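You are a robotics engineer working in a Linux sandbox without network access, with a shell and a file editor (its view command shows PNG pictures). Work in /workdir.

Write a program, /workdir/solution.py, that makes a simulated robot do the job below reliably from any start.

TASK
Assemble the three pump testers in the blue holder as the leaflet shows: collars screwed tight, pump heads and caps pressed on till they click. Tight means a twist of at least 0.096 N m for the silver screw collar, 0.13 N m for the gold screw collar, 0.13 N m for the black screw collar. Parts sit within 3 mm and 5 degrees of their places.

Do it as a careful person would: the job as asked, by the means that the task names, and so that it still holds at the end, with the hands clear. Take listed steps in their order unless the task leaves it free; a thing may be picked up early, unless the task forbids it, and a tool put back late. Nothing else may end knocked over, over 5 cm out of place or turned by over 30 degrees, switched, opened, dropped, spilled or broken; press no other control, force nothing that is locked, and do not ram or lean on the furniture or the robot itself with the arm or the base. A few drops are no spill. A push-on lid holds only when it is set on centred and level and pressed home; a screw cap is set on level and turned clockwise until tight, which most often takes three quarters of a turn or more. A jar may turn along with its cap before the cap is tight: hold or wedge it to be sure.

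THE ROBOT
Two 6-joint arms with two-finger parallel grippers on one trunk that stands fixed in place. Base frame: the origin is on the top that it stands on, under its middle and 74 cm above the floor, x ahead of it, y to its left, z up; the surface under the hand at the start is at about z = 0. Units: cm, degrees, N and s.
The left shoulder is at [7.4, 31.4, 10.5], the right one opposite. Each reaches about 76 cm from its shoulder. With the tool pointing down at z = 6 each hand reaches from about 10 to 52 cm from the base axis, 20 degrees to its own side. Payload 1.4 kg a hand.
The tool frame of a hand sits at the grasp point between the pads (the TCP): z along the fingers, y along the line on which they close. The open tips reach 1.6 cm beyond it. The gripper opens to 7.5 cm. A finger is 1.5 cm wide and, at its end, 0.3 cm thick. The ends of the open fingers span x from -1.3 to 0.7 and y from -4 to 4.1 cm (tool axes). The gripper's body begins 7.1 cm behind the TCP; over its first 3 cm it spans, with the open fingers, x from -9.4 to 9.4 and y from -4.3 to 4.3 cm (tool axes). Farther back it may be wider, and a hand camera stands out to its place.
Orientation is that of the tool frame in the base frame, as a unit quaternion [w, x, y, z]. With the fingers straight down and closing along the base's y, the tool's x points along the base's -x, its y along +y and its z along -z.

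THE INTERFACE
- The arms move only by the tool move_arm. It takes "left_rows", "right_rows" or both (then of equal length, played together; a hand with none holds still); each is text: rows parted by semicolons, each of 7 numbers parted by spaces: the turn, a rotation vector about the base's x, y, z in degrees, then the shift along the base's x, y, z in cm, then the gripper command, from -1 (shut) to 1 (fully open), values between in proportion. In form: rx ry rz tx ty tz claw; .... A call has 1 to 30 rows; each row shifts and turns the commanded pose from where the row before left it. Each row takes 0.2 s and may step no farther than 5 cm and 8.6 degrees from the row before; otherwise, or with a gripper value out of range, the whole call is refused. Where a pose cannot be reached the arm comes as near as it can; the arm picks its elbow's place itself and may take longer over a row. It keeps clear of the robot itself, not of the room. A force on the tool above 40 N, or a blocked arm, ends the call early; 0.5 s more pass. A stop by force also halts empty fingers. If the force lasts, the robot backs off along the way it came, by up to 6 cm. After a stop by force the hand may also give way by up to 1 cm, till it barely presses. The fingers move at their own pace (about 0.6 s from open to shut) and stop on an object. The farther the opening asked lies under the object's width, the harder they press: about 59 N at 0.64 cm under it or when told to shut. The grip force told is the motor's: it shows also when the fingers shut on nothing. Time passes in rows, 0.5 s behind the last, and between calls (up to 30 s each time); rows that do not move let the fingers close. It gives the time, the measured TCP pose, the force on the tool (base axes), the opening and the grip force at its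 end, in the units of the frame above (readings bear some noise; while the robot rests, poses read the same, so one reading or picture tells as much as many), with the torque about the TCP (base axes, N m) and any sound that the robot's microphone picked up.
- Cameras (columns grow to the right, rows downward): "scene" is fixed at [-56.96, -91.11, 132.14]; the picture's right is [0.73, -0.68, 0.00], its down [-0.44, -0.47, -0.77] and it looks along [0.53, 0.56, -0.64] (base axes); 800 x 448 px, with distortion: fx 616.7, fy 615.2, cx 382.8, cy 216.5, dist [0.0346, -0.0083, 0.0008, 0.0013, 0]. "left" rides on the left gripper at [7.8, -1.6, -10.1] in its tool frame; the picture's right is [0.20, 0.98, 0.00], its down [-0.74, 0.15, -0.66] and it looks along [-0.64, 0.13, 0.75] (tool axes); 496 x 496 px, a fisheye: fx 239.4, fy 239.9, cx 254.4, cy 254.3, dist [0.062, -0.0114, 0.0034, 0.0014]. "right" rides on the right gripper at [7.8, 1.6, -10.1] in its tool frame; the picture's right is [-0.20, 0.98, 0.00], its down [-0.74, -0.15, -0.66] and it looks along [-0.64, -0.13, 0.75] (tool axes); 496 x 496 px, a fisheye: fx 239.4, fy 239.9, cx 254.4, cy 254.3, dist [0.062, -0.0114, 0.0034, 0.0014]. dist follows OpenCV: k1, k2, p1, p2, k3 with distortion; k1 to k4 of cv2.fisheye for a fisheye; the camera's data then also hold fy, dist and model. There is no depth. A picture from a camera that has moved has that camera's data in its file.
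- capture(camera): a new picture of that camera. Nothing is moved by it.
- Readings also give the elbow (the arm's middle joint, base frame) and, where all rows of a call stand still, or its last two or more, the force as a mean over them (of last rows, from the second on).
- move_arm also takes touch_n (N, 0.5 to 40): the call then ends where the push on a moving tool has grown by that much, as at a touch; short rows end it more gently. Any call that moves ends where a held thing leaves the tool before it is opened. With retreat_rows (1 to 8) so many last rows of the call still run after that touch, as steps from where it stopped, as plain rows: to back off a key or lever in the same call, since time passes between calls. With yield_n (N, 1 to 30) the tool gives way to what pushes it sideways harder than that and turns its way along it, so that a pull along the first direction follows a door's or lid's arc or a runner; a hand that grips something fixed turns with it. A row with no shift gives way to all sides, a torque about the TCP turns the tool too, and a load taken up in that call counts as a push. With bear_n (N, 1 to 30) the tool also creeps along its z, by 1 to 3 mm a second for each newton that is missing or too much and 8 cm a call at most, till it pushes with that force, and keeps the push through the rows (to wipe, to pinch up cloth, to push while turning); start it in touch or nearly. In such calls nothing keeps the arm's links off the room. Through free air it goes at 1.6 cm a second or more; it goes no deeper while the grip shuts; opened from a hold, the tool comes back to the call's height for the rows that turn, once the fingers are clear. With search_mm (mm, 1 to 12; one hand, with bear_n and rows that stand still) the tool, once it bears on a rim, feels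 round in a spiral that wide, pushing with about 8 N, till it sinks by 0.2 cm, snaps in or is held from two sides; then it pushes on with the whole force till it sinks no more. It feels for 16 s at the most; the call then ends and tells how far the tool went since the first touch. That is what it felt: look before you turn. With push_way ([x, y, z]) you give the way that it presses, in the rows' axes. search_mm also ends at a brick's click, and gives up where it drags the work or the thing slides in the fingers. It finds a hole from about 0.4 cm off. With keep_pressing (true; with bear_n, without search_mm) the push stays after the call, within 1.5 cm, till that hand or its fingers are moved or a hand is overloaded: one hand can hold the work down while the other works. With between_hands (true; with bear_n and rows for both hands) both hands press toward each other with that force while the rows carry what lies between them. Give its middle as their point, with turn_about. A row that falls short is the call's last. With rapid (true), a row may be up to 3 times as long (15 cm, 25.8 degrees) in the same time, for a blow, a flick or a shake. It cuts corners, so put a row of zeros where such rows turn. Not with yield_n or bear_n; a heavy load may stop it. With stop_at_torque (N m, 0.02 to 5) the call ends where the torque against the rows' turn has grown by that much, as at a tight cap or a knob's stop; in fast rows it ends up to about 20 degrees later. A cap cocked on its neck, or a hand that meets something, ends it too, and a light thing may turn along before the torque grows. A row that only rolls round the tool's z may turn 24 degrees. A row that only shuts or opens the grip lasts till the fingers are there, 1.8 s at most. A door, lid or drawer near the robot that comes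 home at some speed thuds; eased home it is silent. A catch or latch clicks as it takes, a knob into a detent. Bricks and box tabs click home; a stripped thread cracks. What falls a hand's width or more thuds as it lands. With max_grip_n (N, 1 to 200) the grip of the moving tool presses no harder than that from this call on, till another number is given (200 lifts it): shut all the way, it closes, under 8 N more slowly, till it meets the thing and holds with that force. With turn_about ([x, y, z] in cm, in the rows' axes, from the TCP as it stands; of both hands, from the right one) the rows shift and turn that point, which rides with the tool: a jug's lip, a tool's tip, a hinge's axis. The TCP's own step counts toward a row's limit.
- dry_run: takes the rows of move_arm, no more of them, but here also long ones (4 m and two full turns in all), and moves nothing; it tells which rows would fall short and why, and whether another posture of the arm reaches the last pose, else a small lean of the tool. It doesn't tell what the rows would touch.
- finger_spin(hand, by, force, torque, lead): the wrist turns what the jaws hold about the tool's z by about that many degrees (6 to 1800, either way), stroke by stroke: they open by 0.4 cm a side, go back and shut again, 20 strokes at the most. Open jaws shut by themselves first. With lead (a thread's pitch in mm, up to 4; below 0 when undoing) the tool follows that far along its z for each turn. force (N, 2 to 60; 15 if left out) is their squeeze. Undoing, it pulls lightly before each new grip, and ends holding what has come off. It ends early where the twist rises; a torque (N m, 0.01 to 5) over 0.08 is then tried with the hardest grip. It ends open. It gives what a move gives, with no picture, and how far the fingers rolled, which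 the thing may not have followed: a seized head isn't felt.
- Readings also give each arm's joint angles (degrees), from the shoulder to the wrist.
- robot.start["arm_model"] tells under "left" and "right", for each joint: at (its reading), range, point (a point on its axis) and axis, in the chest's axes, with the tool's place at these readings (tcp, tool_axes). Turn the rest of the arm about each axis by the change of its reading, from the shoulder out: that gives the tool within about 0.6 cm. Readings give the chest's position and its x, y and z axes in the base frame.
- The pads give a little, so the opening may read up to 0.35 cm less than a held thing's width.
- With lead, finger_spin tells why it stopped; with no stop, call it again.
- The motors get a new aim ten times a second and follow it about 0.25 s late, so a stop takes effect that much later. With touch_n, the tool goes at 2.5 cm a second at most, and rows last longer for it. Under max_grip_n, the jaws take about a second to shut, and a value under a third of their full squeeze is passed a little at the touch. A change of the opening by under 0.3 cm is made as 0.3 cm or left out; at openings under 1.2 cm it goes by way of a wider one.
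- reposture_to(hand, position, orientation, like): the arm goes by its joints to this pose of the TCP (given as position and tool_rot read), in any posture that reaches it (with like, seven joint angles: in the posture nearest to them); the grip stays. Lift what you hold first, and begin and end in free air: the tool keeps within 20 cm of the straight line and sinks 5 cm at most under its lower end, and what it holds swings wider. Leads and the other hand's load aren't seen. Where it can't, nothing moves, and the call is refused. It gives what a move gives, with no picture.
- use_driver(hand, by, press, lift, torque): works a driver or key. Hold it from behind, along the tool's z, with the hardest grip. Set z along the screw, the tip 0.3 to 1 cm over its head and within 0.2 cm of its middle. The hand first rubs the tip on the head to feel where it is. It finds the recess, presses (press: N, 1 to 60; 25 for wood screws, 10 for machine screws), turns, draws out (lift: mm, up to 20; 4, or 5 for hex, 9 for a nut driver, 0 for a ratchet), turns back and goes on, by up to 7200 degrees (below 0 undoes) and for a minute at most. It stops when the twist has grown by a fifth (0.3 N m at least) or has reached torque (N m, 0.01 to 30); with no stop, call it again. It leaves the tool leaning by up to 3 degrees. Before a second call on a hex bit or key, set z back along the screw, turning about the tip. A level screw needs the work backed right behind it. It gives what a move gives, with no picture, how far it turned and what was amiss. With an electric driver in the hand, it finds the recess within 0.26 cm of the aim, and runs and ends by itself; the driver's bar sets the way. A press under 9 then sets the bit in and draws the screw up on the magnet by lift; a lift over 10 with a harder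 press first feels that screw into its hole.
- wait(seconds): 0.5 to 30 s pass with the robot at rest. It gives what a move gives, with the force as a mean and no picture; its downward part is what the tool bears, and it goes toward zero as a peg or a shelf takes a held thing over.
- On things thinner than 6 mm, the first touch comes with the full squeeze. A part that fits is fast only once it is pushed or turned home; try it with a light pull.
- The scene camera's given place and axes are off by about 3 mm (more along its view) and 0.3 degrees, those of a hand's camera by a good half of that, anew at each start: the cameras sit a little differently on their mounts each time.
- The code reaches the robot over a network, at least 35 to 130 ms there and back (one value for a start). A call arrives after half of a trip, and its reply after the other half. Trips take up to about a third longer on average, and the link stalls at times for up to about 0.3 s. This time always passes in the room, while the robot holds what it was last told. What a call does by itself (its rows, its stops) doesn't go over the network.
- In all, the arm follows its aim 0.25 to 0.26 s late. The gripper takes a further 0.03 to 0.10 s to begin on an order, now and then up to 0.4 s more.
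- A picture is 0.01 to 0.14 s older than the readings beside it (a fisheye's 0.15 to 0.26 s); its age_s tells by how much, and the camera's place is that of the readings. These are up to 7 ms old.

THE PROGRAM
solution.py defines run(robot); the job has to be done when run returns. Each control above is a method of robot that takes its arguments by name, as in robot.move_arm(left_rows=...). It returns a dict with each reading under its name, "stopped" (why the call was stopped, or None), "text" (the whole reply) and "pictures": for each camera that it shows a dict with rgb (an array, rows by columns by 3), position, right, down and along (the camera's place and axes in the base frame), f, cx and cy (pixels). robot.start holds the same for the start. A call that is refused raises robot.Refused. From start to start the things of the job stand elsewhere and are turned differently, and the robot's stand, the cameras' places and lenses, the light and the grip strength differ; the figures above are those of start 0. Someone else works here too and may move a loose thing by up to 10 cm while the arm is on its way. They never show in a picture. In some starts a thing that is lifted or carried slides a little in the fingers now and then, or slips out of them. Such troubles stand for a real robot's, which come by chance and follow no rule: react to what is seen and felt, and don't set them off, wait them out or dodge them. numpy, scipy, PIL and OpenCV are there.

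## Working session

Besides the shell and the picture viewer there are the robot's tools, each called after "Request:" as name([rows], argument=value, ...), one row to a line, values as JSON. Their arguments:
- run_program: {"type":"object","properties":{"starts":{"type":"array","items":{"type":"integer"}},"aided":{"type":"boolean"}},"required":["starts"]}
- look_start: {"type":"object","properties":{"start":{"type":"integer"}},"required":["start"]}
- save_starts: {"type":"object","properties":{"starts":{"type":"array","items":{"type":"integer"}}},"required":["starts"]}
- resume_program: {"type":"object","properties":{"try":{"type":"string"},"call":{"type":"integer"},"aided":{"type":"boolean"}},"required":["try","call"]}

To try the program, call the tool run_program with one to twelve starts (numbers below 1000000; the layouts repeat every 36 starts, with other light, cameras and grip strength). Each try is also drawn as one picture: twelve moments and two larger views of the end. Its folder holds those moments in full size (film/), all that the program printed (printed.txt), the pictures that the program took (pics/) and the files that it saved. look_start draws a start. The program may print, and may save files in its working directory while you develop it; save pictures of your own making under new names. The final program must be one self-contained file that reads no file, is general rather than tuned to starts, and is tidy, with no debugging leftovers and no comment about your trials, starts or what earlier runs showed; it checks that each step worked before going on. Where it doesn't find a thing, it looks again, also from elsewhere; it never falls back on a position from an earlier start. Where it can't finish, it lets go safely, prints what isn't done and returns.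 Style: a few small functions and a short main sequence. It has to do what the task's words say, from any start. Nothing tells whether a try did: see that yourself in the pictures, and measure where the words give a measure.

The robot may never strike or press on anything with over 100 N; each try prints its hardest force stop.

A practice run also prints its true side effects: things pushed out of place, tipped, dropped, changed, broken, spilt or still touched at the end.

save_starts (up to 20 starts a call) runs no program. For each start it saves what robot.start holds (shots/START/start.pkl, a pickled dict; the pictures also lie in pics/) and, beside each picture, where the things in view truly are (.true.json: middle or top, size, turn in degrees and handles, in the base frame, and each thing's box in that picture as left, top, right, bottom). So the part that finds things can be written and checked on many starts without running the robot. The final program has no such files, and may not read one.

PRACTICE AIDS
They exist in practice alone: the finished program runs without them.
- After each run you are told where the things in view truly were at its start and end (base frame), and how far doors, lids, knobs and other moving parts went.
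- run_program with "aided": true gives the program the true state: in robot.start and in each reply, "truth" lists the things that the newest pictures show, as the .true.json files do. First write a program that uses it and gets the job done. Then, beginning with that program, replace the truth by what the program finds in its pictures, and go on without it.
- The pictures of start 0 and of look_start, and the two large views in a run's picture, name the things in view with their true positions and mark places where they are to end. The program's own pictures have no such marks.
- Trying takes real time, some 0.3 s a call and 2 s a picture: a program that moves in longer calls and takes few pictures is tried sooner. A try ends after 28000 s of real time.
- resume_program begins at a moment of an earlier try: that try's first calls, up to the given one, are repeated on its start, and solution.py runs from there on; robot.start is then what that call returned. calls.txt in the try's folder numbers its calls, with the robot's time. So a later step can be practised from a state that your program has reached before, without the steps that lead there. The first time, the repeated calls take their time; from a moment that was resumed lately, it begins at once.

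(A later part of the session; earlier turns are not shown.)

```bash
cd /workdir; cat src/f_plan.py src/g_skills.py src/h_main.py
```

```text
# ---------------------------------------------------------------- planning grasps

SPINS = np.arange(0, 360, 15) * DEG
PITCHES = np.arange(-125, 126, 5) * DEG
BEST_PITCH = {"bottle": 15, "pump": 30, "collar": 15, "head": 15, "cap": 55}
PLAY = 1.2  # how much wider than a part the fingers open


@dataclass
class Move:
    """One carry: the arm, its hold on the part where it lies, and the part's next place."""
    arm: Arm
    grasp: tuple
    pitch: float
    spin: float
    goal: Part
    score: float


def tool_pose(part, grasp, spin, pitch):
    """The tool's pose when it holds a part."""
    R = part.R @ attitude(spin, pitch) @ turn(2, grasp[2])
    return part.p + part.R[:, 2] * grasp[0] - R @ GRIP, R


def hold_room(cell, arm, part, p, R, width, rise, more=()):
    """How safe tool poses on a part are (0 to 1), from its place up to a height above it."""
    rises = 0, rise / 2, rise
    stack = [other for other in cell.parts if other.tester is part.tester and (
        other.kind == part.kind or other.p is not None and norm((other.p - part.p)[:2]) < 1)]
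    hand, solids = hand_balls(arm.side, width + PLAY), cell.solids(arm, stack) + list(more)
    hand = hand[hand[:, 3] > 0.46] if part.kind == "pump" else hand
    slack = np.min([arm.slack(inverse(arm.shoulder, p + UP * z, R)) for z in (-0.5, *rises)], 0)
    score = np.minimum(0.3 + slack / (9 * DEG), 1) * (slack > 0)
    for z in rises:
        left = score > 0
        score[left] = np.minimum(score[left], (arm.room(p[left] + UP * z, R[left], hand, solids) + 0.25) / 1.65)
    return np.maximum(score, 0)


def hold_scores(cell, part, more=()):
    """How good each hold (arm, grasp, spin, pitch) on a part is, for taking it from its place or setting it there."""
    spin, pitch = grid(SPINS, PITCHES).T
    best = BEST_PITCH[part.kind] * DEG
    scores = np.zeros((2, len(part.grasps()), len(spin)))
    for (a, arm), (g, grasp) in product(enumerate(cell.arms), enumerate(part.grasps())):
        p, R = tool_pose(part, grasp, spin, pitch)
        fits = (np.abs(R[:, 2, 1]) < 0.3) & (R[:, 2, 2] < 0.05) & (part.on_table or g == 0)
        fits &= np.cos(4 * spin) > 0.99 if (part.kind, g) == ("bottle", 0) else True
        fits &= np.abs(np.sin(pitch)) > 0.999 if grasp[2] else True
        fits &= np.abs(pitch - 20 * DEG) < 16 * DEG if part.kind == "collar" and not part.on_table else True
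        if part.on_table:
            liking = (0.7 - 0.3 * R[:, 2, 2]) * (1 - np.abs(R[:, 2, 1])) * (1 - 0.15 * g)
        else:
            liking = np.maximum(1 - 0.7 * np.abs(pitch - best), 0.6 - 0.4 * np.abs(pitch + best))
        if fits.any():
            room = hold_room(cell, arm, part, p[fits], R[fits], grasp[1], part.rise, more)
            scores[a, g, fits] = room * np.maximum(liking[fits], 0)
    return scores.reshape(2, -1, len(SPINS), len(PITCHES))


def best_move(cell, here, there, goal):
    """The move with the best hold that suits two places. A standing round part may arrive spun any way."""
    apart = np.subtract.outer(SPINS, SPINS)[..., None]
    alike = np.cos(2 * apart) > 0.99 if goal.kind == "bottle" else np.ones(apart.shape)
    here, there = here[:, :, :, None], there[:, :, None]
    both = (0.8 * np.minimum(here, there) + 0.2 * here * there) * alike
    arm, grasp, spin, _, pitch = np.unravel_index(both.argmax(), both.shape)
    return Move(cell.arms[arm], goal.grasps()[grasp], PITCHES[pitch], SPINS[spin], goal, both.max())


def free_spots(cell, part, count=45):
    """Copies of a part that rest on the bare table, well away from all else."""
    spots = RANDOM.uniform((16, cell.holder[1] - 45, 1), (40, cell.holder[1] + 45, 1), (60 * count, 3))
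    room = np.min([solid.distance(spots) for solid in cell.furniture() + cell.part_solids([part])], 0)
    stances = [part.R, part.R, np.eye(3)] + [turn(1, np.pi / 2)] * int(part.R[2, 2] < -0.5)
    spots = spots[np.argsort(-np.minimum(room, 7.5), kind="stable")][:count]
    return [part.resting(spot, turn(2, RANDOM.uniform(0, 2 * np.pi)) @ stances[k % len(stances)])
            for k, spot in enumerate(spots)]


def direct_move(cell, part):
    seat = part.seated(cell)
    return best_move(cell, hold_scores(cell, part), hold_scores(cell, seat), seat)


def relay_move(cell, part, more=()):
    """The best move to a spot on the table from which the part is easier to seat."""
    seat, moves = part.seated(cell), []
    here, there = hold_scores(cell, part), hold_scores(cell, seat)
    for spot in free_spots(cell, part):
        at = hold_scores(cell, spot, more)
        moves.append(best_move(cell, here, at, spot))
        onward = best_move(cell, at, there, seat).score + 0.05 * at.max()
        moves[-1].score = 0.5 * min(moves[-1].score, onward) + 0.1 * moves[-1].score * onward
    return max(moves, key=lambda move: move.score)


def choose(cell, parts):
    """Of the parts of one step, the one that is best taken next, and its move."""
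    options = [(part, direct_move(cell, part)) for part in parts]
    if max(move.score for _, move in options) < 0.42:
        options += [(part, relay_move(cell, part)) for part in parts if part.kind != "pump"]
    part, move = max(options, key=lambda option: option[1].score)
    if move.score <= 0:
        raise Trouble(f"no way to take hold of the {part}")
    return part, move


def hemmed_in(cell):
    """A small part that is better moved out of its corner before the testers stand in the way, and that move."""
    testers = [solid for part in cell.parts for solid in part.seated(cell).solids()]
    for part in cell.parts:
        if part.kind != "bottle" and part.p is not None and part.on_table:
            later = hold_scores(cell, part, testers).max()
            if later < 0.4 and hold_scores(cell, part).max() > later + 0.12:
                return part, relay_move(cell, part, testers)
    return None


def placing(cell, arm, goal):
    """The best way for the arm to bring the part that it holds to a goal: its score, and the goal spun to suit."""
    spun = goal.R @ turn(2, SPINS[::12] if goal.kind == "bottle" else SPINS)
    R = spun @ arm.held.R.T
    p = goal.p - R @ arm.held.p
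    way = np.nan_to_num(norm(inverse(arm.shoulder, p, R) - arm.joints()))
    scores = hold_room(cell, arm, goal, p, R, arm.width, goal.rise) * (1 - 0.04 * way) * (1 - np.abs(R[:, 2, 1]))
    return scores.max(), Part(goal.kind, goal.tester, goal.p, spun[scores.argmax()])


# ---------------------------------------------------------------- taking a part

SQUEEZE = {"bottle": 35, "pump": 20, "collar": 18, "head": 25, "cap": 15}


def locate(cell, part, view):
    """Corrects a part's place from a close picture."""
    hiding = cell.furniture() + cell.part_solids([part])
    reach = 1.5 if part.on_table else 0.7
    ranges, steps = [reach * MOTIONS[0], reach * MOTIONS[1]], [25, 25]
    if part.kind == "bottle" or abs(part.R[2, 2]) < 0.5:
        ranges, steps = ranges + [20 * DEG * MOTIONS[5]], steps + [9]
    seen, score = fit(part, view, ranges, steps, hiding)
    if score + 0.45 * paint_fit(seen, view) < 0.36:
        raise part.lost("is not where it was")
    part.go(seen)
    orient(cell, part, [view])


def approach(cell, part, move):
    """Brings the open fingers round a part, after a look at it from just above."""
    arm, planned = move.arm, tool_pose(part, move.grasp, move.spin, move.pitch)
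    above = UP * min(part.rise, 5)
    arm.opening = move.grasp[1] + PLAY
    cell.go(arm, planned[0] + above, planned[1])
    locate(cell, part, arm.look())
    p, R = tool_pose(part, move.grasp, move.spin, move.pitch)
    if norm(p - planned[0]) > 1.2 or norm(log(R @ planned[1].T)) > 15 * DEG:
        raise Trouble(f"the {part} lies otherwise than thought")
    arm.settle(p + above, R, 0.15)
    arm.line(p + 0.4 * UP, R)
    arm.settle(p, R, 0.08, 3)
    if norm(arm.miss(p, R)[:3]) > 0.4:
        raise Trouble(f"the fingers are held up on their way to the {part}")


def pick(cell, part, move):
    """Grips a part, sees how it sits between the fingers and lifts it clear."""
    arm, rise = move.arm, part.rise
    approach(cell, part, move)
    across = tool_pose(part, move.grasp, move.spin, move.pitch)[1][:, 1]
    arm.grip(0, SQUEEZE[part.kind])
    if not -0.5 < arm.width - move.grasp[1] < 0.2:
        raise Trouble(f"the fingers do not hold the {part}")
    view = arm.look()
    p, R = arm.pose()
    centred = part.moved(np.r_[R[:, 1] * ((p - part.middle) @ R[:, 1]), np.cross(across, R[:, 1])])
    ranges = [np.r_[0.6 * np.cross(UP, R[:, 1]), 0, 0, 0], np.r_[0.12 * R[:, 1], 0, 0, 0]]
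    part.go(fit(centred, view, ranges, (13, 3), cell.furniture())[0])
    arm.hold(part)
    for height in np.arange(rise, 0, -3.5)[::-1]:
        arm.line(p + height * UP, R)


def check_hold(cell, arm, view):
    """Sees whether the part has slid or swung in the fingers, and notes it if so."""
    part, (p, R) = arm.part, arm.pose()
    part.go(arm.held.placed(p, R))
    swing = np.r_[np.cross(R[:, 1], part.middle - p - R @ GRIP), R[:, 1]]
    slide = 2.5 if part.kind == "bottle" else 1.2
    near = fit(part, view, [np.r_[0.08 * R[:, 1], 0, 0, 0], 0.08 * MOTIONS[2], 1.5 * DEG * swing], (3, 3, 3))[1]
    seen, score = fit(part, view, [slide * MOTIONS[2], 24 * DEG * swing], (41, 25))
    if score < 1.15 * near + 0.03:
        return False
    part.go(seen)
    arm.hold(part)
    return True


# ---------------------------------------------------------------- seating a part

# The heights above its seat at which a part catches if it is off centre, and at which it rests if not.
GATES = {"bottle": (2.7, 0), "pump": (2, 0), "collar": (1.4, 0.6), "head": (0.85, 0.1), "cap": (1.4, 0.1)}
HOPS = sorted(grid(np.arange(-4, 5) * 0.16, np.arange(-2, 3) * 0.16), key=lambda hop: norm(hop * vec(1, 1.6)))[:25]


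def as_seen(cell, view, part):
    """A part that is fixed to the holder, moved to where a picture shows the holder to be."""
    nudge, edges = fit_holder(cell, view, np.repeat([0.3 * DEG, 0.2], 3))
    Rc, t = nudged(view, nudge * (len(edges) > 25))
    return Part(part.kind, part.tester, view.t + view.R @ Rc.T @ (part.p - t), part.R)


def carry(cell, arm, goal):
    """Takes the held part over a goal; gives the tool's pose that brings it there."""
    for _ in range(3):
        score, spun = placing(cell, arm, goal)
        if score <= 0:
            raise Trouble(f"no room to put the {goal} down as it is held")
        R = spun.R @ arm.held.R.T
        cell.go(arm, spun.p - R @ arm.held.p + goal.rise * UP, R)
        view = arm.look()
        if not check_hold(cell, arm, view):
            return (spun if goal.on_table else as_seen(cell, view, spun)).p - R @ arm.held.p, R
    raise Trouble(f"the {goal} does not stay still in the fingers")


def sink(arm, p, R, start, end):
    """Lowers the tip in short steps between two heights above a pose, till it is held up; gives its height."""
    for height in np.linspace(start, end, int((start - end) / 0.35) + 2)[1:]:
        lag = -arm.step(p + height * UP, R, free=False)[2]
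        if lag > 0.35:
            break
    return height + lag


def insert(cell, arm, p, R):
    """Lowers the held part into its seat; where it catches, it tries again a little to the side."""
    gate, rest = GATES[arm.part.kind]
    level = unit(np.cross(UP, R[:, 1]))
    arm.settle(p + arm.part.rise * UP, R, 0.12)
    for height in np.arange(gate + 0.6, arm.part.rise - 0.5, 2.5)[::-1]:
        arm.line(p + height * UP, R)
    for k, hop in enumerate(HOPS):
        aim = p + hop @ [level, R[:, 1]]
        arm.settle(aim + (gate + 0.4) * UP, R)
        if sink(arm, aim, R, gate + 0.4, max(gate - 1.3, rest - 0.2)) < max(gate - 0.8, (gate + rest) / 2):
            here = arm.pose()[0]
            arm.line(vec(*here[:2], p[2] + rest), R, force=3)
            if -arm.miss(p, R)[2] < rest + 0.35:
                return
        arm.line(aim + (gate + 0.5) * UP, R)
        if k % 4 == 1 and check_hold(cell, arm, arm.look()):
            break
    raise Trouble(f"the {arm.part} does not go in")


def press(arm, p, R):
    """Pushes the held part down harder and harder till it clicks."""
    arm.grip(0, 36)
    for force in range(6, 43, 3):
        arm.line(vec(*p[:2], arm.pose()[0][2]), R, force=force)
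        if (clicked := "snap" in arm.reply["text"] or "click" in arm.reply["text"]) or arm.reply["stopped"]:
            break
    arm.line(*arm.pose(), force=force / 2 * (not arm.reply["stopped"]))
    if not clicked:
        raise Trouble(f"the {arm.part} does not click")


def stroke(arm, axis, p, R, start, end, twist):
    """Turns the held collar clockwise; gives the angle reached, and whether the collar withstands the twist."""
    angle, firm, wary = start, 0, 0
    while angle > end + DEG and firm < 3:
        ahead = max(angle - (4 if wary else 20) * DEG, end)
        arm.orbit(axis, p, R, angle, ahead, 2.5)
        angle, lag = ahead, (arm.aim - arm.motors - arm.bias)[5] * STIFFNESS[5]
        wary = 6 if min(lag, arm.moment[2]) > 0.17 else max(wary - 1, 0)
        firm += min(lag, arm.moment[2]) > twist
    return angle, firm >= 2


def screw(cell, arm):
    """Turns the held collar, stroke by stroke, till it is tight."""
    collar, (p, R) = arm.part, arm.pose()
    axis, width = collar.p, arm.width
    angles = np.arange(-240, 241, 5) * DEG
    T = turn(2, angles)
    blocked = angles[hold_room(cell, arm, collar, axis + T @ (p - axis), T @ R, width, 0.6) < 0.4]
    last, first = blocked[blocked < 0].max() + 5 * DEG, blocked[blocked > 0].min() - 5 * DEG
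    start, turned = 0.0, 0.0
    while turned < 1300 * DEG and first - last > 30 * DEG:
        end, tight = stroke(arm, axis, p, R, start, last, 0.1 + 1.4 * collar.tester.twist)
        if tight:
            return
        sunk = 0.3 / (2 * np.pi) * np.diff(np.minimum([turned, turned + start - end], 4 * np.pi))[0]
        turned, p = turned + start - end, p - sunk * UP
        arm.grip(width + PLAY)
        arm.orbit(axis, p, R, end, start := first)
        arm.settle(axis + turn(2, first) @ (p - axis), turn(2, first) @ R, 0.08, 3)
        held = arm.held
        arm.grip(0, SQUEEZE["collar"])
        collar.go(held.placed(*arm.pose()))
        arm.hold(collar)
    raise Trouble(f"the {collar} does not get tight")


def release(arm, goal):
    """Eases off, opens the fingers and draws them up off the part."""
    part = arm.part
    arm.line(*arm.pose())
    arm.grip(arm.width + PLAY)
    part.go(Part(part.kind, part.tester, part.p, part.R) if goal.on_table else goal)
    arm.shift(min(goal.rise, 4) * UP)


def seat(cell, arm):
    """Brings the held part to its seat and fastens it there."""
    part, goal = arm.part, arm.part.seated(cell)
    p, R = carry(cell, arm, goal)
    insert(cell, arm, p, R)
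    if part.kind == "collar":
        screw(cell, arm)
    elif part.kind in ("head", "cap"):
        press(arm, p, R)
    release(arm, goal)
    confirm(cell, part, arm.look())
    part.done = True


def confirm(cell, part, view):
    """Checks that a picture shows the part at its seat."""
    ranges = [1.0 * MOTIONS[2], np.r_[0.2 * view.R[:, 0], 0, 0, 0]]
    seen, score = fit(as_seen(cell, view, part), view, ranges, (21, 5), cell.furniture())


def set_down(cell, arm, spot):
    """Stands or lays the held part on the table."""
    part = arm.part
    p, R = carry(cell, arm, spot)
    arm.line(p + 0.9 * UP, R)
    arm.settle(p + 0.6 * UP, R, 0.12)
    sink(arm, p, R, 0.6, -0.8)
    release(arm, spot)
    part.go(part.resting(part.middle, part.R))


# ---------------------------------------------------------------- the job

def explore(cell):
    """Calibrates both arms on the holder, then finds the leaflet and the parts."""
    find_holder(cell)
    for arm in cell.arms:
        calibrate_arm(cell, arm)
        survey(cell, arm, table_points(cell, arm), cell.views)
    for view in cell.views:
        edges = fit_holder(cell, view, np.repeat([0.5 * DEG, 0.3], 3))[1]
        view.edges = edges if len(edges) > 100 else []
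    calibrate(cell, matching_rays(cell.views))
    find_leaflet(cell)
    cell.parts = [Part(kind, tester) for kind in KINDS for tester in TESTERS]
    for part in cell.parts:
        if part.kind == "pump":
            part.go(part.racked(cell))
    find_parts(cell, [part for part in cell.parts if part.p is None], cell.views)
    cell.unknown_height = 0


def search(cell, part):
    """Looks for a lost part, first round where it was and then all over the table."""
    cell.unknown_height = part.tester.height + 0.4 if part.kind == "bottle" else 4
    views = []
    for radius in (13, 25, 200):
        for arm in sorted(cell.arms, key=lambda arm: norm(arm.shoulder - part.last_seen) if part.last_seen is not None else 0):
            points = table_points(cell, arm)
            if part.last_seen is not None:
                points = points[norm((points - part.last_seen)[:, :2]) < radius]
            if len(points) > 8:
                survey(cell, arm, points, views)
        find_parts(cell, [part], views, part.fell or radius > 13)
        if part.p is not None:
            cell.unknown_height = 0
            return
    raise Trouble(f"the {part} is not to be found")


def back_off(cell):
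    """After a trouble: lifts the working hand clear, and puts down what it holds."""
    for arm in cell.arms:
        if np.abs(arm.joints() - parked(arm)).max() < 8 * DEG:
            continue
        if not arm.part and arm.opening == 0:
            arm.grip(arm.width + PLAY)
        p, R = arm.pose()
        rises = np.arange(0.5, arm.part.seated(cell).rise + 1 if arm.part else 5, 0.5)
        rises = rises[arm.slack(inverse(arm.shoulder, p + rises[:, None] * UP, R)) > 0]
        if len(rises):
            arm.shift(rises.max() * UP)
        if arm.part:
            check_hold(cell, arm, arm.look())
            set_down(cell, arm, max(free_spots(cell, arm.part), key=lambda spot: placing(cell, arm, spot)[0]))


def next_move(cell, parts):
    """Makes one carry toward getting the parts of a step seated."""
    for part in cell.parts:
        if part.p is None:
            search(cell, part)
    early = hemmed_in(cell) if not any(part.done for part in cell.parts) else None
    part, move = early or choose(cell, parts)
    pick(cell, part, move)
    if move.goal.on_table:
        set_down(cell, move.arm, move.goal)
    else:
        seat(cell, move.arm)


def assemble(cell):
    """Works through the leaflet's steps, and tries again where something goes wrong."""
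    for kind in KINDS:
        troubled = False
        for _ in range(20):
            if not (parts := [part for part in cell.parts if part.kind == kind and not part.done]):
                break
            try:
                if troubled:
                    back_off(cell)
                troubled = False
                next_move(cell, parts)
            except Trouble as trouble:
                print(f"Trying again: {trouble}.")
                troubled = True
        else:
            raise Trouble(f"too many tries with the {kind}s")


def run(robot):
    cell = Cell(robot)
    try:
        explore(cell)
        assemble(cell)
    except (Trouble, robot.Refused) as trouble:
        print(f"Stopping: {trouble}.")
        back_off(cell)
    for arm in cell.arms:
        cell.park(arm)
    left = [str(part) for part in cell.parts if not part.done]
    print("Not done: " + ", ".join(left) if left else "All three testers are assembled.")
```

```bash
cd /workdir; cat tr.py; echo ------; cat db.py; echo ------; cat dev_solution.py; echo -----; cat build.sh; ls runs; echo ----; cat z5.py; echo ----; cat ov.py; echo; cat mont.py
```

```text
"""dev tracing of core"""
import sys,time,pickle,copy,traceback,io
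import numpy as np, core, dv, aid
from core import *
np.set_printoptions(linewidth=200,suppress=True,precision=2)
G=dict(cell=None,robot=None,shots=[],out=None)
def P(*a):
    r=G['robot']
    if G['out'] is None: G['out']=open('trace.txt','w')
    print(f'[{r.n} {r.clock:.0f}]',*a,file=G['out'],flush=True)
def B(*a):
    P(*a); print(f'[{G["robot"].n} {G["robot"].clock:.0f}]',*a,flush=True)
def caller(k=2): return sys._getframe(k).f_code.co_name
def off():
    T=G['robot'].truth; c=G['cell']
    if 'off' not in G and 'short dip tube pump' in T and c.parts: G['off']=aid.true_holder(T)-c.holder*vec(1,1,0)
    return G.get('off',np.zeros(3))
def terr(part,R=None):
    x=G['robot'].truth.get(aid.name(part))
    if not x or part.p is None: return ''
    d=np.array(x['centre'])-off()-part.middle
    s=f'T-B {d}'
    if R is not None: s+=f' (along {d@unit(np.cross(UP,R[:,1])):.2f} across {d@R[:,1]:.2f})'
    return s+f' tilt {x["tilt"]}/{np.degrees(np.arccos(np.clip(part.R[2,2],-1,1))):.0f}'+(' OLD' if x['n']<G['robot'].n-1 else '')
def wrap(owner,name,after=None,before=None):
    if 'db' in sys.modules: return
    f=getattr(owner,name)
    def g(*a,**k):
        c=caller()
        if before: before(c,*a,**k)
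        r=f(*a,**k)
        if after: after(c,r,*a,**k)
        return r
    setattr(owner,name,g)
def light(cell):
    c=copy.copy(cell); c.views=[]; b=io.BytesIO(); dv.P(b).dump(c); return b.getvalue()
def a_look(c,v,arm):
    v.n=G['robot'].n
    G['shots'].append(dict(n=v.n,caller=c,cell=light(G['cell']),arm=arm.name,view={k:x for k,x in v.__dict__.items() if k not in('rgb','arm')},truth=copy.deepcopy(G['robot'].truth),off=off(),part=G.get('part')))
    P('look',c,arm.name)
wrap(Arm,'look',a_look)
def a_fit(c,r,part,view,ranges,steps,hiding=()):
    if c in('orient',) or not hasattr(view,'n'): return
    R=view.arm.pose()[1]; d=r[0].middle-part.middle
    P(f'  fit {c} {part} score {r[1]:.2f} paint {paint_fit(r[0],view):.2f} moved {d} rot {log(r[0].R@part.R.T)/DEG}',terr(r[0],R))
wrap(core,'fit',a_fit)
wrap(core,'orient',lambda c,r,cell,part,views:part.kind in('bottle','cap') and P(f'  orient {part} {part.sureness:.1f}'))
def a_step(c,r,arm,p,R,free=True):
    if c!='settle': P(f'    step z {p[2]:.2f} miss {r} rot {arm.miss(p,R)[3:]/DEG} F {arm.force}')
wrap(Arm,'step',a_step)
wrap(Arm,'settle',lambda c,r,arm,p,R,*a:P(f'   settle {c} {p} miss {arm.miss(p,R)[:3]} rot {arm.miss(p,R)[3:]/DEG}'))
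wrap(Arm,'line',lambda c,r,arm,p,R,pace=0,force=0:P(f'   line {c} {p} f {force} miss {arm.miss(p,R)[:3]} rot {arm.miss(p,R)[3:]/DEG} F {arm.force} w {arm.width}',arm.reply.get('heard','')))
wrap(Arm,'travel',lambda c,r,arm,p,R,s:P(f'   travel {arm.name} {p} miss {arm.miss(p,R)[:3]} q {arm.motors/DEG}'))
wrap(Arm,'grip',lambda c,r,arm,*a:P(f'   grip {c} {a} w {arm.width} f {arm.reply[arm.name+"_finger_force"]}'))
def a_orbit(c,r,arm,axis,p,R,a,b,force=0,**o):
    T=turn(2,b); m=arm.miss(axis+T@(p-axis),T@R)
    P(f'    orbit {b/DEG:.0f} lag {(arm.aim-arm.motors-arm.bias)[5]*10:.2f} Mz {arm.moment[2]:.2f} miss {m[:3]} rot {m[3:]/DEG} F {arm.force} w {arm.width}')
wrap(Arm,'orbit',a_orbit)
def a_seen(c,r,cell,view,part):
    e=core.fit_holder(cell,view,np.repeat([0.3*DEG,0.2],3))[1]
    P(f'  as_seen {c} shift {r.p-part.p} edges {len(e)}')
wrap(core,'as_seen',a_seen)
def b_pick(c,cell,part,m):
    G['part']=cell.parts.index(part); G['hops']=0; G['t']=G['robot'].clock
    n=G['robot'].n; dv.save(dict(cell=light(cell),n=n,truth=G['robot'].truth,off=off()),f'ck_{n}.pkl'); save()
    P(f'PICK {part} {m.arm.name} at {part.middle} grasp {part.grasps().index(m.grasp)} pitch {m.pitch/DEG:.0f} spin {m.spin/DEG:.0f} score {m.score:.2f}','RELAY '+str(m.goal.middle) if m.goal.on_table else '',terr(part))
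wrap(core,'pick',before=b_pick)
def b_sink(c,*a): G['hops']+=c=='insert'
wrap(core,'sink',lambda c,r,*a:P(f'   sink -> {r:.2f}'),b_sink)
wrap(core,'check_hold',lambda c,r,*a:r and P('  SLID'))
def a_seat(c,r,cell,arm):
    part=cell.parts[G['part']]; P(f'DONE {part} hops {G["hops"]} time {G["robot"].clock-G["t"]:.0f}',terr(part))
    G.setdefault('sum',[]).append(f'{part.tester.bottle[0]}{part.kind[:2]}{G["hops"]}')
wrap(core,'seat',a_seat)
wrap(core,'search',before=lambda c,cell,part:P('SEARCH',part),after=lambda c,r,cell,part:P('FOUND',part,part.middle,terr(part)))
def a_explore(c,r,cell):
    P('holder',cell.holder,'off',off(),'leaflet',cell.leaflet,len(cell.views))
    for p in cell.parts: P('  ',p,None if p.p is None else p.middle,terr(p),'%.1f'%p.sureness)
wrap(core,'explore',a_explore)
wrap(Cell,'__init__',lambda c,r,cell,robot:G.update(cell=cell))
def cprint(*a): B(*a)
if 'db' not in sys.modules: core.print=cprint
def save(): pickle.dump(G['shots'],open('shots.pkl','wb'))
def guard(f):
    def run(robot):
        robot=G['robot']=dv.Spy(robot); robot.say=P; t=time.process_time()
        try: f(robot)
        except Exception: traceback.print_exc(file=sys.stdout)
        finally: dv.dump(robot); save(); B(*G.get('sum',[]),'cpu %.0f'%(time.process_time()-t))
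    return run
def unlight(b,robot=None):
    class U(pickle.Unpickler):
        def persistent_load(s,i): return robot
    return U(io.BytesIO(b)).load()
def resume(path,robot):
    d=dv.load(path); robot.n=d['n']; robot.truth=d['truth']; G['off']=d['off']; G['cell']=unlight(d['cell'],robot); return G['cell']
------
"""load the recorded shots of a traced run"""
import pickle,cv2,glob
from ov import *
import tr as _tr
import importlib,core
def load(run,callers=None):
    out=[]
    files=sorted((f for f in glob.glob(f'runs/{run}/pics/*.png') if '/000_' not in f),key=lambda f:int(f.split('/')[-1].split('_')[0]))
    S=pickle.load(open(f'runs/{run}/shots.pkl','rb')); files=files[len(files)-len(S):]
    for s,f in zip(S,files):
        assert f.endswith(s['arm']+'.png'); f=[f]
        if callers and s['caller'] not in callers: continue
        s['cell']=cell=_tr.unlight(s['cell']); v=View.__new__(View); v.__dict__.update(s['view']); del v.n
        v.arm=cell.arms[s['arm']=='right']; s['file']=f[0]; s['v']=v; s['run']=run
        s['p']=cell.parts[s['part']] if s['part'] is not None else None
        out.append(s)
    return out
def pix(s):
    v=s['v']; v.rgb=cv2.imread(s['file'])[...,::-1].astype(np.float32); v.field=v.wood=None; return v
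def tpos(s,part=None):
    x=s['truth'].get(aid.name(part or s['p'])); return np.array(x['centre'])-s['off'],x
------
import sys;sys.path.insert(0,'/workdir')
import core,tr
run=tr.guard(core.run)
-----
cd /workdir; cat src/[a-z]_*.py > core.py
003_start0
004_start17
004_start8
005_start0
005_start19
005_start27
005_start33
005_start6
005_start8
006_start19
006_start33
006_start8
007_start8
008_start8
009_start8
010_start8
011_start8
012_start8
013_start8
014_start8
015_start8
016_start1
016_start13
016_start15
016_start2
016_start20
016_start25
016_start3
016_start31
016_start32
016_start4
016_start5
016_start7
017_start1
017_start19
017_start8
----
from ov import *
from z3 import fixcell
import pickle
rows=[];obs={}
for i in (1,2,3,4,7,13,15,20,25,31,32):
    c,T=dv.load(f'cells/{i}.pkl')[:2]; fixcell(c); aid.regauge(c,T); aid.fill(c,T); r=[]
    for k,v in enumerate(c.views):
        for p in c.parts:
            if p.p is None or p.kind not in('collar','head','bottle') or norm(v.t-p.p)>40: continue
            hid=c.furniture()+c.part_solids([p])
            if not visible(v,p.middle[None],hid)[0]: continue
            q,s=fit(p,v,0.9*MOTIONS[:2],(13,13),hid)
            if s<0.4: continue
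            d=p.middle-q.middle; ray=v.t-p.middle; h=unit(ray*vec(1,1,0))
            r.append((i,k,v.arm.side,KINDS.index(p.kind),d@h,d@np.cross(UP,h),ray[2]/norm(ray[:2]),norm(ray),len(v.edges)))
    r=np.array(r); rows.append(r)
    for side in (1,-1):
        a=r[r[:,2]==side]; w=1/(1+a[:,6]**2)
        print(i,side,len(a),'dz %.2f'%(np.sum(w*a[:,4]/a[:,6])/np.sum(w/a[:,6]**2)),'along sd %.2f across sd %.2f'%(a[:,4].std(),a[:,5].std()))
r=np.vstack(rows); pickle.dump(r,open('z5.pkl','wb'))
for name,m in [('all',r[:,0]>=0),('bottle',r[:,3]==0),('collar',r[:,3]==2),('head',r[:,3]==3),('holder views',r[:,8]>0),('other',r[:,8]==0),('near',r[:,7]<27),('far',r[:,7]>33),('steep',r[:,6]>1.5),('flat',r[:,6]<0.9)]:
    a=r[m]; print(name,len(a),'along %.2f'%np.median(a[:,4]),'dz %.2f'%np.median(a[:,4]*a[:,6]))
----
from xp import *
from mont import mont
View.field=View.wood=None
def overlay(v,parts,half=45,sc=4,label='',colours=((0,255,0),(0,0,255),(255,255,0))):
    c=v.project(parts[0].middle); x0,y0=(np.clip(c,half,495-half)-half).astype(int)
    im=v.rgb[y0:y0+2*half,x0:x0+2*half,::-1]; im=cv2.resize(np.uint8(255*(im/255)**0.7),None,fx=sc,fy=sc,interpolation=cv2.INTER_CUBIC)
    for part,col in zip(parts,colours):
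        for u in v.project(part.marks(v.t)[0]): cv2.circle(im,tuple(np.round(((u-(x0,y0)+0.5)*sc-0.5)*4).astype(int)),5,col,-1,cv2.LINE_AA,2)
    im=im[::-1,::-1].copy(); cv2.putText(im,label,(3,14),0,0.5,(0,255,255),1); return im

import cv2,sys,numpy as np
def mont(files,out,cols=3,scale=1.0,rot=False):
    ims=[]
    for f in files:
        im=cv2.imread(f) if isinstance(f,str) else f
        if rot: im=im[::-1,::-1].copy()
        im=cv2.resize(im,None,fx=scale,fy=scale,interpolation=cv2.INTER_CUBIC if scale>1 else cv2.INTER_AREA)
        if isinstance(f,str): cv2.putText(im,f.split('/')[-1][:-4],(3,14),0,0.5,(0,255,255),1)
        ims.append(im)
    h=max(i.shape[0] for i in ims);w=max(i.shape[1] for i in ims)
    ims=[cv2.copyMakeBorder(i,0,h-i.shape[0],0,w-i.shape[1],0) for i in ims]
    while len(ims)%cols: ims.append(np.zeros_like(ims[0]))
    cv2.imwrite(out,np.vstack([np.hstack(ims[r:r+cols]) for r in range(0,len(ims),cols)]))
if __name__=='__main__':
    mont(sys.argv[5:],sys.argv[1],int(sys.argv[2]),float(sys.argv[3]),sys.argv[4]=='r')
```

```bash
cd /workdir; cat dv.py; echo -----; cat aid.py; echo -----; cat xp.py; echo ----; cat z3.py; echo ---; cat z4.py; echo ---; cat fake.py | head -80; ls runs/017_start8; head -60 runs/017_start8/trace.txt
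```

```text
"""dev helpers: spy on the robot, checkpoints"""
import pickle, io, time, os, numpy as np
class Spy:
    def __init__(s, robot):
        s.robot=robot; s.start=robot.start; s.Refused=robot.Refused; s.n=0; s.log=[]; s.truth={}; s.clock=0; s.say=print
        s.note(robot.start)
    def note(s,r):
        t=r.get('truth')
        if t:
            for x in (t['things'] if isinstance(t,dict) else t): s.truth[x['name']]=dict(x,n=s.n)
        if 'clock' in r: s.clock=r['clock']
    def __getattr__(s,name):
        if name.startswith('__'): raise AttributeError(name)
        f=getattr(s.robot,name)
        def call(**k):
            r=f(**k); s.n+=1; s.note(r)
            s.log.append(dict(n=s.n,name=name,args=k,r={a:b for a,b in r.items() if a!='pictures'}))
            if name!='capture':
                odd=[l for l in r['text'].split('\n') if l.strip() and not l.startswith(('left_','right_','chest','clock')) and 'joints allow' not in l]
                if odd or r['stopped']: s.say('  !!','|'.join(odd),'| stopped:',r['stopped'])
            return r
        return call
class P(pickle.Pickler):
    def persistent_id(s,o): return 'robot' if isinstance(o,Spy) else None
    def reducer_override(s,o):
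        if isinstance(o,np.ndarray) and o.dtype==np.float32 and o.ndim==3 and o.shape[2]==3 and o.shape[0]>400:
            import cv2
            return unpng,(cv2.imencode('.png',o.astype(np.uint8))[1].tobytes(),)
        return NotImplemented
def unpng(b):
    import cv2
    return cv2.imdecode(np.frombuffer(b,np.uint8),1).astype(np.float32)
def save(obj,path):
    with open(path,'wb') as f: P(f).dump(obj)
def load(path,robot=None):
    class U(pickle.Unpickler):
        def persistent_load(s,i): return robot
    with open(path,'rb') as f: return U(f).load()
def checkpoint(cell,name,**extra):
    r=cell.robot
    save(dict(cell=cell,n=r.n,truth=r.truth,**extra),f'ck_{name}.pkl')
    print(f'CHECKPOINT {name} call {r.n} clock {r.clock}',flush=True)
def restore(path,robot):
    d=load(path,robot); robot.n=d['n']; robot.truth=d['truth']; return d
def dump(robot): pickle.dump(robot.log,open('log.pkl','wb'))
-----
from core import *
NAMES={}
for t in TESTERS:
    NAMES.update({('bottle',t):f'{t.bottle} tester bottle',('pump',t):f'{t.pump} dip tube pump',('collar',t):f'{t.colour} screw collar',('head',t):f'{t.colour} pump head',('cap',t):f'{t.colour} rimmed cap'})
def name(part): return NAMES[part.kind,part.tester]
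def true_holder(T): return vec(*T['short dip tube pump']['centre'][:2],0)-vec(6.4,25,0)
def regauge(cell,T):
    h=true_holder(T); d=h[:2]-cell.holder[:2]
    cell.holder[:2]+=d
    for a in cell.arms: a.calibration[22:24]+=d
    for v in cell.views: v.R,v.t=v.arm.camera(v.motors,v.arm.calibration)
def set_part(part,x,capyaw=None):
    c=np.array(x['centre'],float); part.R=turn(2,x['yaw']*DEG); part.p=vec(c[0],c[1],0)
    if part.kind=='pump': part.p[2]=RACK_TOP
    if part.kind=='bottle': part.R=part.R@turn(2,np.pi/2)
    if part.kind=='cap':
        part.R=turn(2,x['yaw']*DEG if capyaw is None else capyaw)@turn(1,np.pi/2); part.p=vec(c[0],c[1],part.sections()[0][0])-2.5*part.R[:,2]
def fill(cell,T):
    cell.parts=[Part(k,t) for k in KINDS for t in TESTERS]
    for p in cell.parts:
        if name(p) in T: set_part(p,T[name(p)])
    if 'tester leaflet' in T:
        x=T['tester leaflet']; yaw=(x['yaw']+90)*DEG
        cell.leaflet=vec(x['centre'][0]-9.6*np.cos(yaw),x['centre'][1]-9.6*np.sin(yaw),yaw)
    cell.unexplored=[]
-----
from core import *
import dv,aid,traceback,sys
from truth import truth
np.set_printoptions(linewidth=200,suppress=True,precision=2)
def show(arm,tag,p=None,R=None):
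    P,Q=arm.pose(); r=arm.reply
    print(f'{tag} [{arm.robot.n}] p',P,*(('err',P-p,'rot',log(Q@R.T)/DEG) if p is not None else ()),'aim-m',forward(arm.nominal,arm.aim)[0]-forward(arm.nominal,arm.motors)[0],'F',arm.force,'M',arm.moment,'w',arm.width,r[arm.name+'_finger_force'],flush=True)
def snap(cell,arm,tag,part=None):
    v=arm.look(); cell.shots.append((tag,cell.robot.n,v))
    x=cell.robot.truth.get(aid.name(part)) if part else None
    print('   snap',tag,cell.robot.n,*((x['centre'],x['yaw'],x['tilt'],x['foot_top_z'],'old' if x['n']!=cell.robot.n else '') if x else ()),flush=True)
    return v
def carried(arm,part,hold):
    p,R=arm.pose(); return p+R@hold[0],R@hold[1]
def xpick(cell,part,move,force,rise):
    arm=move.arm; cell.take_turn(arm)
    p,R=tool_pose(part,(part.p,part.R),move.spin,move.pitch)
    arm.opening=part.hold_width+1.6
    top=max(s[2] for s in part.sections())-part.hold_height+0.7+1 if part.kind!='cap' else 4
    arm.travel(p+UP*top,R,cell.solids(arm)); show(arm,'hover',p+UP*top,R)
    arm.settle(p+UP*top,R); show(arm,'settled',p+UP*top,R); snap(cell,arm,f'{part} over',part)
    arm.line(p+UP*0.3,R); show(arm,'down',p+UP*.3,R)
    arm.settle(p,R); show(arm,'settled',p,R); snap(cell,arm,f'{part} at',part)
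    arm.grip(0,force); show(arm,'gripped',p,R); snap(cell,arm,f'{part} gripped',part)
    P,Q=arm.pose(); t=(part.p-P)@Q; t[1]=0; hold=(t,Q.T@part.R)
    b=part.balls(); arm.load=np.c_[b[:,:3]@hold[1].T+hold[0],b[:,3]]; arm.tip=hold[0]
    arm.line(P+UP*rise,Q); show(arm,'lifted',P+UP*rise,Q); snap(cell,arm,f'{part} lifted',part)
    slipped(cell,arm,part,hold)
    part.p=None
    return hold
def slipped(cell,arm,part,hold):
    x=cell.robot.truth[aid.name(part)]; p,R=carried(arm,part,hold); S=np.array(part.sections()); mid=p+R[:,2]*(S[:,1].min()+S[:,2].max())/2
    d=x['centre']-mid; print('   believed',mid,'truth-believed',d)
    if x['n']==cell.robot.n and abs(d[2])>0.35:
        hold[0][:]+=d@arm.pose()[1]; arm.load[:,:3]+=d@arm.pose()[1]; print('   SLIP'); return True
def goal_pose(part,move,hold):
    R=move.goal[1]@attitude(move.goal_spin,move.pitch)
    return move.goal[0]-R@hold[0],R
def xhover(cell,part,move,hold,up):
    arm=move.arm; p,R=goal_pose(part,move,hold)
    arm.travel(p+UP*(up+0.6),R,cell.solids(arm)); show(arm,'hover',p+UP*(up+.6),R)
    for _ in range(2):
        arm.settle(p+UP*up,R); show(arm,'settled',p+UP*up,R); snap(cell,arm,f'{part} hover',part)
        if not slipped(cell,arm,part,hold): break
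        p,R=goal_pose(part,move,hold)
    return p,R
def steps(arm,p,R,zs,free):
    for z in zs:
        m=arm.step(p+UP*z,R,z>free); show(arm,f'z{z:.2f} tipmiss {m}',p+UP*z,R)
def upgrade(cell,robot):
    cell.robot=robot
    for a in cell.arms:
        a.robot=robot; a.upright=getattr(a,'upright',None)
        if not hasattr(a,'bias'): a.bias,a.friction,a.doubt,a.tip=np.zeros(6),FRICTION.copy(),np.ones(6),np.zeros(3)
def xrelease(cell,part,move,up=4):
    arm=move.arm; arm.grip(part.hold_width+1.6); arm.load=np.zeros((0,4)); arm.tip=np.zeros(3); show(arm,'released'); part.p,part.R=move.goal
    arm.shift(UP*up); show(arm,'up'); snap(cell,arm,f'{part} done',part)
def guard(f):
    def run(robot):
        robot=dv.Spy(robot)
        try: f(robot)
        except Exception: traceback.print_exc(file=sys.stdout)
        finally: dv.dump(robot)
    return run
def follow(arm,ps,Rs,force=0,pace=1.5,rest=0,**o):
    q=arm.to_motors(inverse(arm.shoulder,np.array(ps),np.array(Rs)))
    dq=np.diff(np.vstack([arm.motors,q]),axis=0) if len(q)<2 else np.gradient(q,axis=0)
    aims=q+arm.bias+np.tanh(dq/(0.05*DEG))*arm.friction+[arm.bearing(a,force) for a in q]
    return arm.play(np.clip(aims,LOWEST,HIGHEST),pace,rest,**o)
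def arc(arm,axis,p,R,a0,a1,force=0,**o):
    a=np.linspace(a0,a1,max(3,int(abs(a1-a0)/(3*DEG))+1))
    T=turn(2,a); return follow(arm,axis+T@(p-axis),T@R,force,**o)
----
from ov import *
import sys
def fixcell(c):
    for a in c.arms: a.part=a.held=None
    c.unknown_height=0
    return c
if __name__=='__main__':
  for i in (1,2,3,4,7,13,15,20,25,31,32):
    c,T=dv.load(f'cells/{i}.pkl')[:2]; fixcell(c)
    m=matching_rays(c.views); I,J=m[:,:2].T.astype(int)
    R=np.array([v.R for v in c.views]); t=np.array([v.t for v in c.views])
    u=np.einsum('nij,nj->ni',R[I],m[:,2:5]); v=np.einsum('nij,nj->ni',R[J],m[:,5:]); b=t[J]-t[I]
    n=np.cross(u,v); s=(np.cross(b,v)*n).sum(1)/(n*n).sum(1); X=t[I]+s[:,None]*u
    ok=(norm(n)>0.3)&(np.abs(X[:,2])<1.2)&(X[:,0]>0)&(X[:,0]<60)&(s<50)
    print(i,ok.sum(),np.percentile(X[ok,2],[10,25,50,75,90]), 'shoulders',*[a.calibration[22:]+np.r_[aid.true_holder(T)[:2]-c.holder[:2],0] for a in c.arms],'mount',*[a.calibration[19:22] for a in c.arms],*[a.calibration[16:19]/DEG for a in c.arms])
---
from db import *
ims=[]
for run in ('017_start8','017_start19'):
  last=None;k=0
  for s in load(run,('approach','pick')):
    part=s['p']; k=k+1 if last==str(part) else 0; last=str(part)
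    if k>3: continue
    v=pix(s); T,x=tpos(s); R=v.arm.pose()[1]; al=unit(np.cross(UP,R[:,1]))
    hid=s['cell'].furniture()
    g=part.moved(np.r_[T-part.middle,0,0,0]); rs=[np.r_[0.8*al,0,0,0],np.r_[0.4*R[:,1],0,0,0]]+([8*DEG*MOTIONS[5]] if part.kind=='bottle' else [])
    a,sa=fit(g,v,rs,(15,9,7)[:len(rs)],hid)
    ray=unit(v.t-a.middle); up=np.cross(ray,R[:,1])
    b,sb=fit(a,v,[np.r_[1.0*ray,0,0,0],np.r_[0.1*up,0,0,0],np.r_[0.1*R[:,1],0,0,0]],(15,5,5),hid)
    f=lambda p:'%5.2f %5.2f %5.2f'%((T-p.middle)@al,(T-p.middle)@R[:,1],(T-p.middle)[2])
    print(run[-2:],s['n'],s['caller'][:4],f'{str(part):18}',v.arm.name[0],'r %.0f'%norm((T-v.arm.shoulder)[:2]),'| plane',f(a),'%.2f'%sa,'| free',f(b),'%.2f'%sb,'ray %.2f'%((b.middle-a.middle)@ray))
    if k<2: ims.append(overlay(v,[a,b],half=80 if part.kind=='bottle' else 40,sc=2.5 if part.kind=='bottle' else 5,label=f'{s["n"]} {part}') if part.kind!='bottle' else overlay(v,[a,b],half=100,sc=2,label=f'{s["n"]} {part}'))
mont(ims[:20],'v/z4.png',5)
---
"""kinematic stand-in robot for offline checks of the planning code"""
import numpy as np, copy
from core import *
from truth import start
class Fake:
    class Refused(Exception): pass
    def __init__(s,i):
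        s.start=start(i); s.q={}; s.clock=0; s.w={'left':7.5,'right':7.5}; s.rows=0
        for n in SIDE: s.q[n]=Arm(s,n).motors
        s.path={n:[] for n in SIDE}
    def reply(s):
        r=dict(stopped=None,text='',clock=round(s.clock,1))
        for n,side in SIDE.items():
            q=s.q[n].copy(); p,R=forward(vec(6,30*side,10.5),q)
            if side>0: q=(q-vec(0,0,0,0,np.pi,0))*vec(-1,1,1,1,-1,-1)
            r.update({n+'_position':p,n+'_width':s.w[n],n+'_contact_force':[0,0,0],n+'_moment':[0,0,0],n+'_joint angles':np.insert(q/DEG,2,0)})
        return r
    def move_arm(s,**k):
        for n,side in SIDE.items():
            if n+'_rows' in k:
                p,R=forward(vec(6,30*side,10.5),s.q[n])
                for row in k[n+'_rows'].split(';'):
                    v=np.array(row.split(),float); assert norm(v[:3])<=8.6 and norm(v[3:6])<=5,v
                    p=p+v[3:6]; R=exp(v[:3]*DEG)@R; s.clock+=0.2; s.w[n]=(v[6]+1)*3.75
                    s.q[n]=inverse(vec(6,30*side,10.5),p,R); s.path[n].append(s.q[n])
        s.clock+=0.6
        return s.reply()
    def wait(s,seconds): s.clock+=seconds; return s.reply()
    def capture(s,camera): return dict(pictures=s.start['pictures'])
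calls.txt
ck_187.pkl
ck_222.pkl
ck_284.pkl
ck_319.pkl
ck_335.pkl
ck_344.pkl
ck_380.pkl
ck_420.pkl
ck_467.pkl
ck_480.pkl
ck_536.pkl
ck_571.pkl
ck_581.pkl
ck_591.pkl
ck_602.pkl
ck_613.pkl
ck_622.pkl
ck_632.pkl
ck_645.pkl
ck_658.pkl
ck_669.pkl
ck_678.pkl
ck_690.pkl
ck_700.pkl
ck_714.pkl
ck_727.pkl
ck_787.pkl
ck_850.pkl
ck_98.pkl
film
film.png
log.pkl
pics
printed.txt
shots.pkl
solution.py
trace.txt
[5 7] look find_holder left
[8 10] look find_holder right
[11 21]    travel left [29.97 -0.08 16.09] miss [ 0.06  0.06 -0.15] q [-52.17  19.81  70.42  74.11  78.89 -40.2 ]
[13 22] look calibrate_arm left
[14 25]    travel left [25.52 10.73 16.22] miss [-0.06 -0.06 -0.01] q [-36.27 -24.32 120.01  46.12 109.68  23.7 ]
[16 26] look calibrate_arm left
[17 29]    travel left [14.28  4.35 18.88] miss [ 0.05 -0.03  0.16] q [-94.59 -22.12 117.34  54.57  40.68 -54.7 ]
[19 30] look calibrate_arm left
[20 34]    travel left [32.49 13.2  19.47] miss [-0.15  0.05 -0.06] q [-22.3    5.09  84.    81.21 124.4   77.8 ]
[22 35] look calibrate_arm left
[23 38]    travel left [22.94  5.56 18.32] miss [ 0.25 -0.08  0.12] q [-59.   -10.5  102.5   57.39  81.1  -15.6 ]
[25 39] look calibrate_arm left
[26 42]    travel left [30.39 23.56 19.36] miss [-0.3  -0.05  0.13] q [  8.66 -22.09 115.65  60.13 140.21  60.69]
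[28 43] look calibrate_arm left
[29 46]    travel left [33.53 13.81 20.  ] miss [-0.09  0.01 -0.09] q [-30.5    2.28  84.56  69.08  90.2    2.4 ]
[31 47] look calibrate_arm left
[32 51]    travel left [18.64 40.52 17.47] miss [-0.42 -0.32  0.08] q [ 39.09 -29.02 114.37  73.2   86.01  -9.6 ]
[34 52] look survey left
[35 56]    travel left [24.98 41.9  16.26] miss [ 0.06 -0.03  0.19] q [ 42.88 -14.51 108.92  77.43 118.11  80.69]
[37 57] look survey left
[38 60]    travel left [ 9.68 14.49 16.23] miss [ 0.2   0.29 -0.25] q [-81.69 -28.79 115.89  79.07  72.69 -57.8 ]
[40 61] look survey left
[41 65]    travel left [24.07 38.15 18.49] miss [-0.05  0.24  0.31] q [ 15.49 -19.48 106.93  82.11  65.81 -71.3 ]
[43 66] look survey left
[44 71]    travel left [35.8  39.65 24.15] miss [0.56 0.26 0.38] q [ 30.49  -9.8   93.17  64.17 123.51  44.3 ]
[46 72] look survey left
[47 75]    travel left [16.25 14.04 20.25] miss [-0.29  0.49 -0.22] q [-57.02 -19.39 101.4   78.79  90.22   2.29]
[49 76] look survey left
[50 82]    travel left [32.74 36.13 17.04] miss [-0.03  0.11  0.07] q [ 22.52  -0.09  94.49  82.27  90.59 -85.1 ]
[52 83] look survey left
[53 87]    travel left [34.3  12.68 16.5 ] miss [ 0.05 -0.16 -0.24] q [-35.3    1.29  93.83  61.63  72.   -38.8 ]
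[55 88] look survey left
[56 92]    travel left [18.4  47.71 21.87] miss [0.14 0.22 0.21] q [ 54.59 -42.33 119.36  53.69  88.81   0.3 ]
[57 96]    travel right [28.38 -8.36 16.71] miss [ 0.33 -0.16  0.19] q [45.32 -0.62 94.7  64.51 94.99 14.4 ]
[59 97] look calibrate_arm right
[60 100]    travel right [ 33.76 -12.64  17.07] miss [0.09 0.03 0.06] q [ 17.72   6.77  90.41  75.53  43.79 -84.99]
[62 102] look calibrate_arm right
[63 106]    travel right [10.29 -8.24 21.94] miss [-0.1   0.29  0.09] q [106.98 -27.62 111.3   69.52 137.31  59.29]
[65 107] look calibrate_arm right
[66 110]    travel right [ 25.12 -23.4   21.43] miss [ 0.14 -0.15 -0.08] q [  4.2  -47.83 122.37  52.6   64.99 -19.7 ]
[68 111] look calibrate_arm right
[69 114]    travel right [24.95  5.08 19.86] miss [ 0.34 -0.27 -0.31] q [ 69.48  22.63  60.1   79.77 119.11  65.9 ]
[71 116] look calibrate_arm right
[72 118]    travel right [ 22.46 -13.45  19.64] miss [-0.04  0.14 -0.07] q [ 47.31 -39.88 123.01  46.19  92.69   3.4 ]
[74 119] look calibrate_arm right
[75 124]    travel right [ 27.66 -43.01  20.62] miss [-0.12 -0.12  0.12] q [-31.69  -6.25  90.64  78.09  96.7   33.1 ]
[77 125] look survey right
[78 127]    travel right [ 29.9  -33.81  20.74] miss [-0.58 -0.3  -0.02] q [ -4.98  -8.92  92.47  80.78 106.79  59.  ]
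[80 128] look survey right
[81 132]    travel right [ 30.52 -37.81  15.77] miss [ 0.1  -0.06 -0.15] q [-21.89  -9.13 103.91  69.23  70.79 -55.99]
[83 133] look survey right
[84 138]    travel right [ 30.42 -43.33  18.46] miss [-0.07 -0.2   0.12] q [-28.75  -0.09  89.54  81.33 103.37  74.  ]
[86 139] look survey right
[87 145]    travel right [ 34.87 -46.51  18.66] miss [ 0.34 -0.41  0.07] q [-45.94   9.77  83.56  82.68  42.71 -90.9 ]
[89 146] look survey right
[90 148]    travel right [ 35.56 -34.1   18.78] miss [-0.22 -0.16  0.6 ] q [ -8.7    5.78  83.68  82.2   73.1  -74.7 ]
[92 149] look survey right
[93 152]    travel right [ 26.72 -41.06  22.39] miss [-0.39 -0.17 -0.1 ] q [-28.38  -7.42  86.88  82.39  82.99 -20.9 ]
[95 153] look survey right
[96 156]    travel right [ 28.61 -17.59  28.14] miss [0.24 0.01 0.72] q [ 30.3  -10.19  78.98  79.47  92.7    7.4 ]
```

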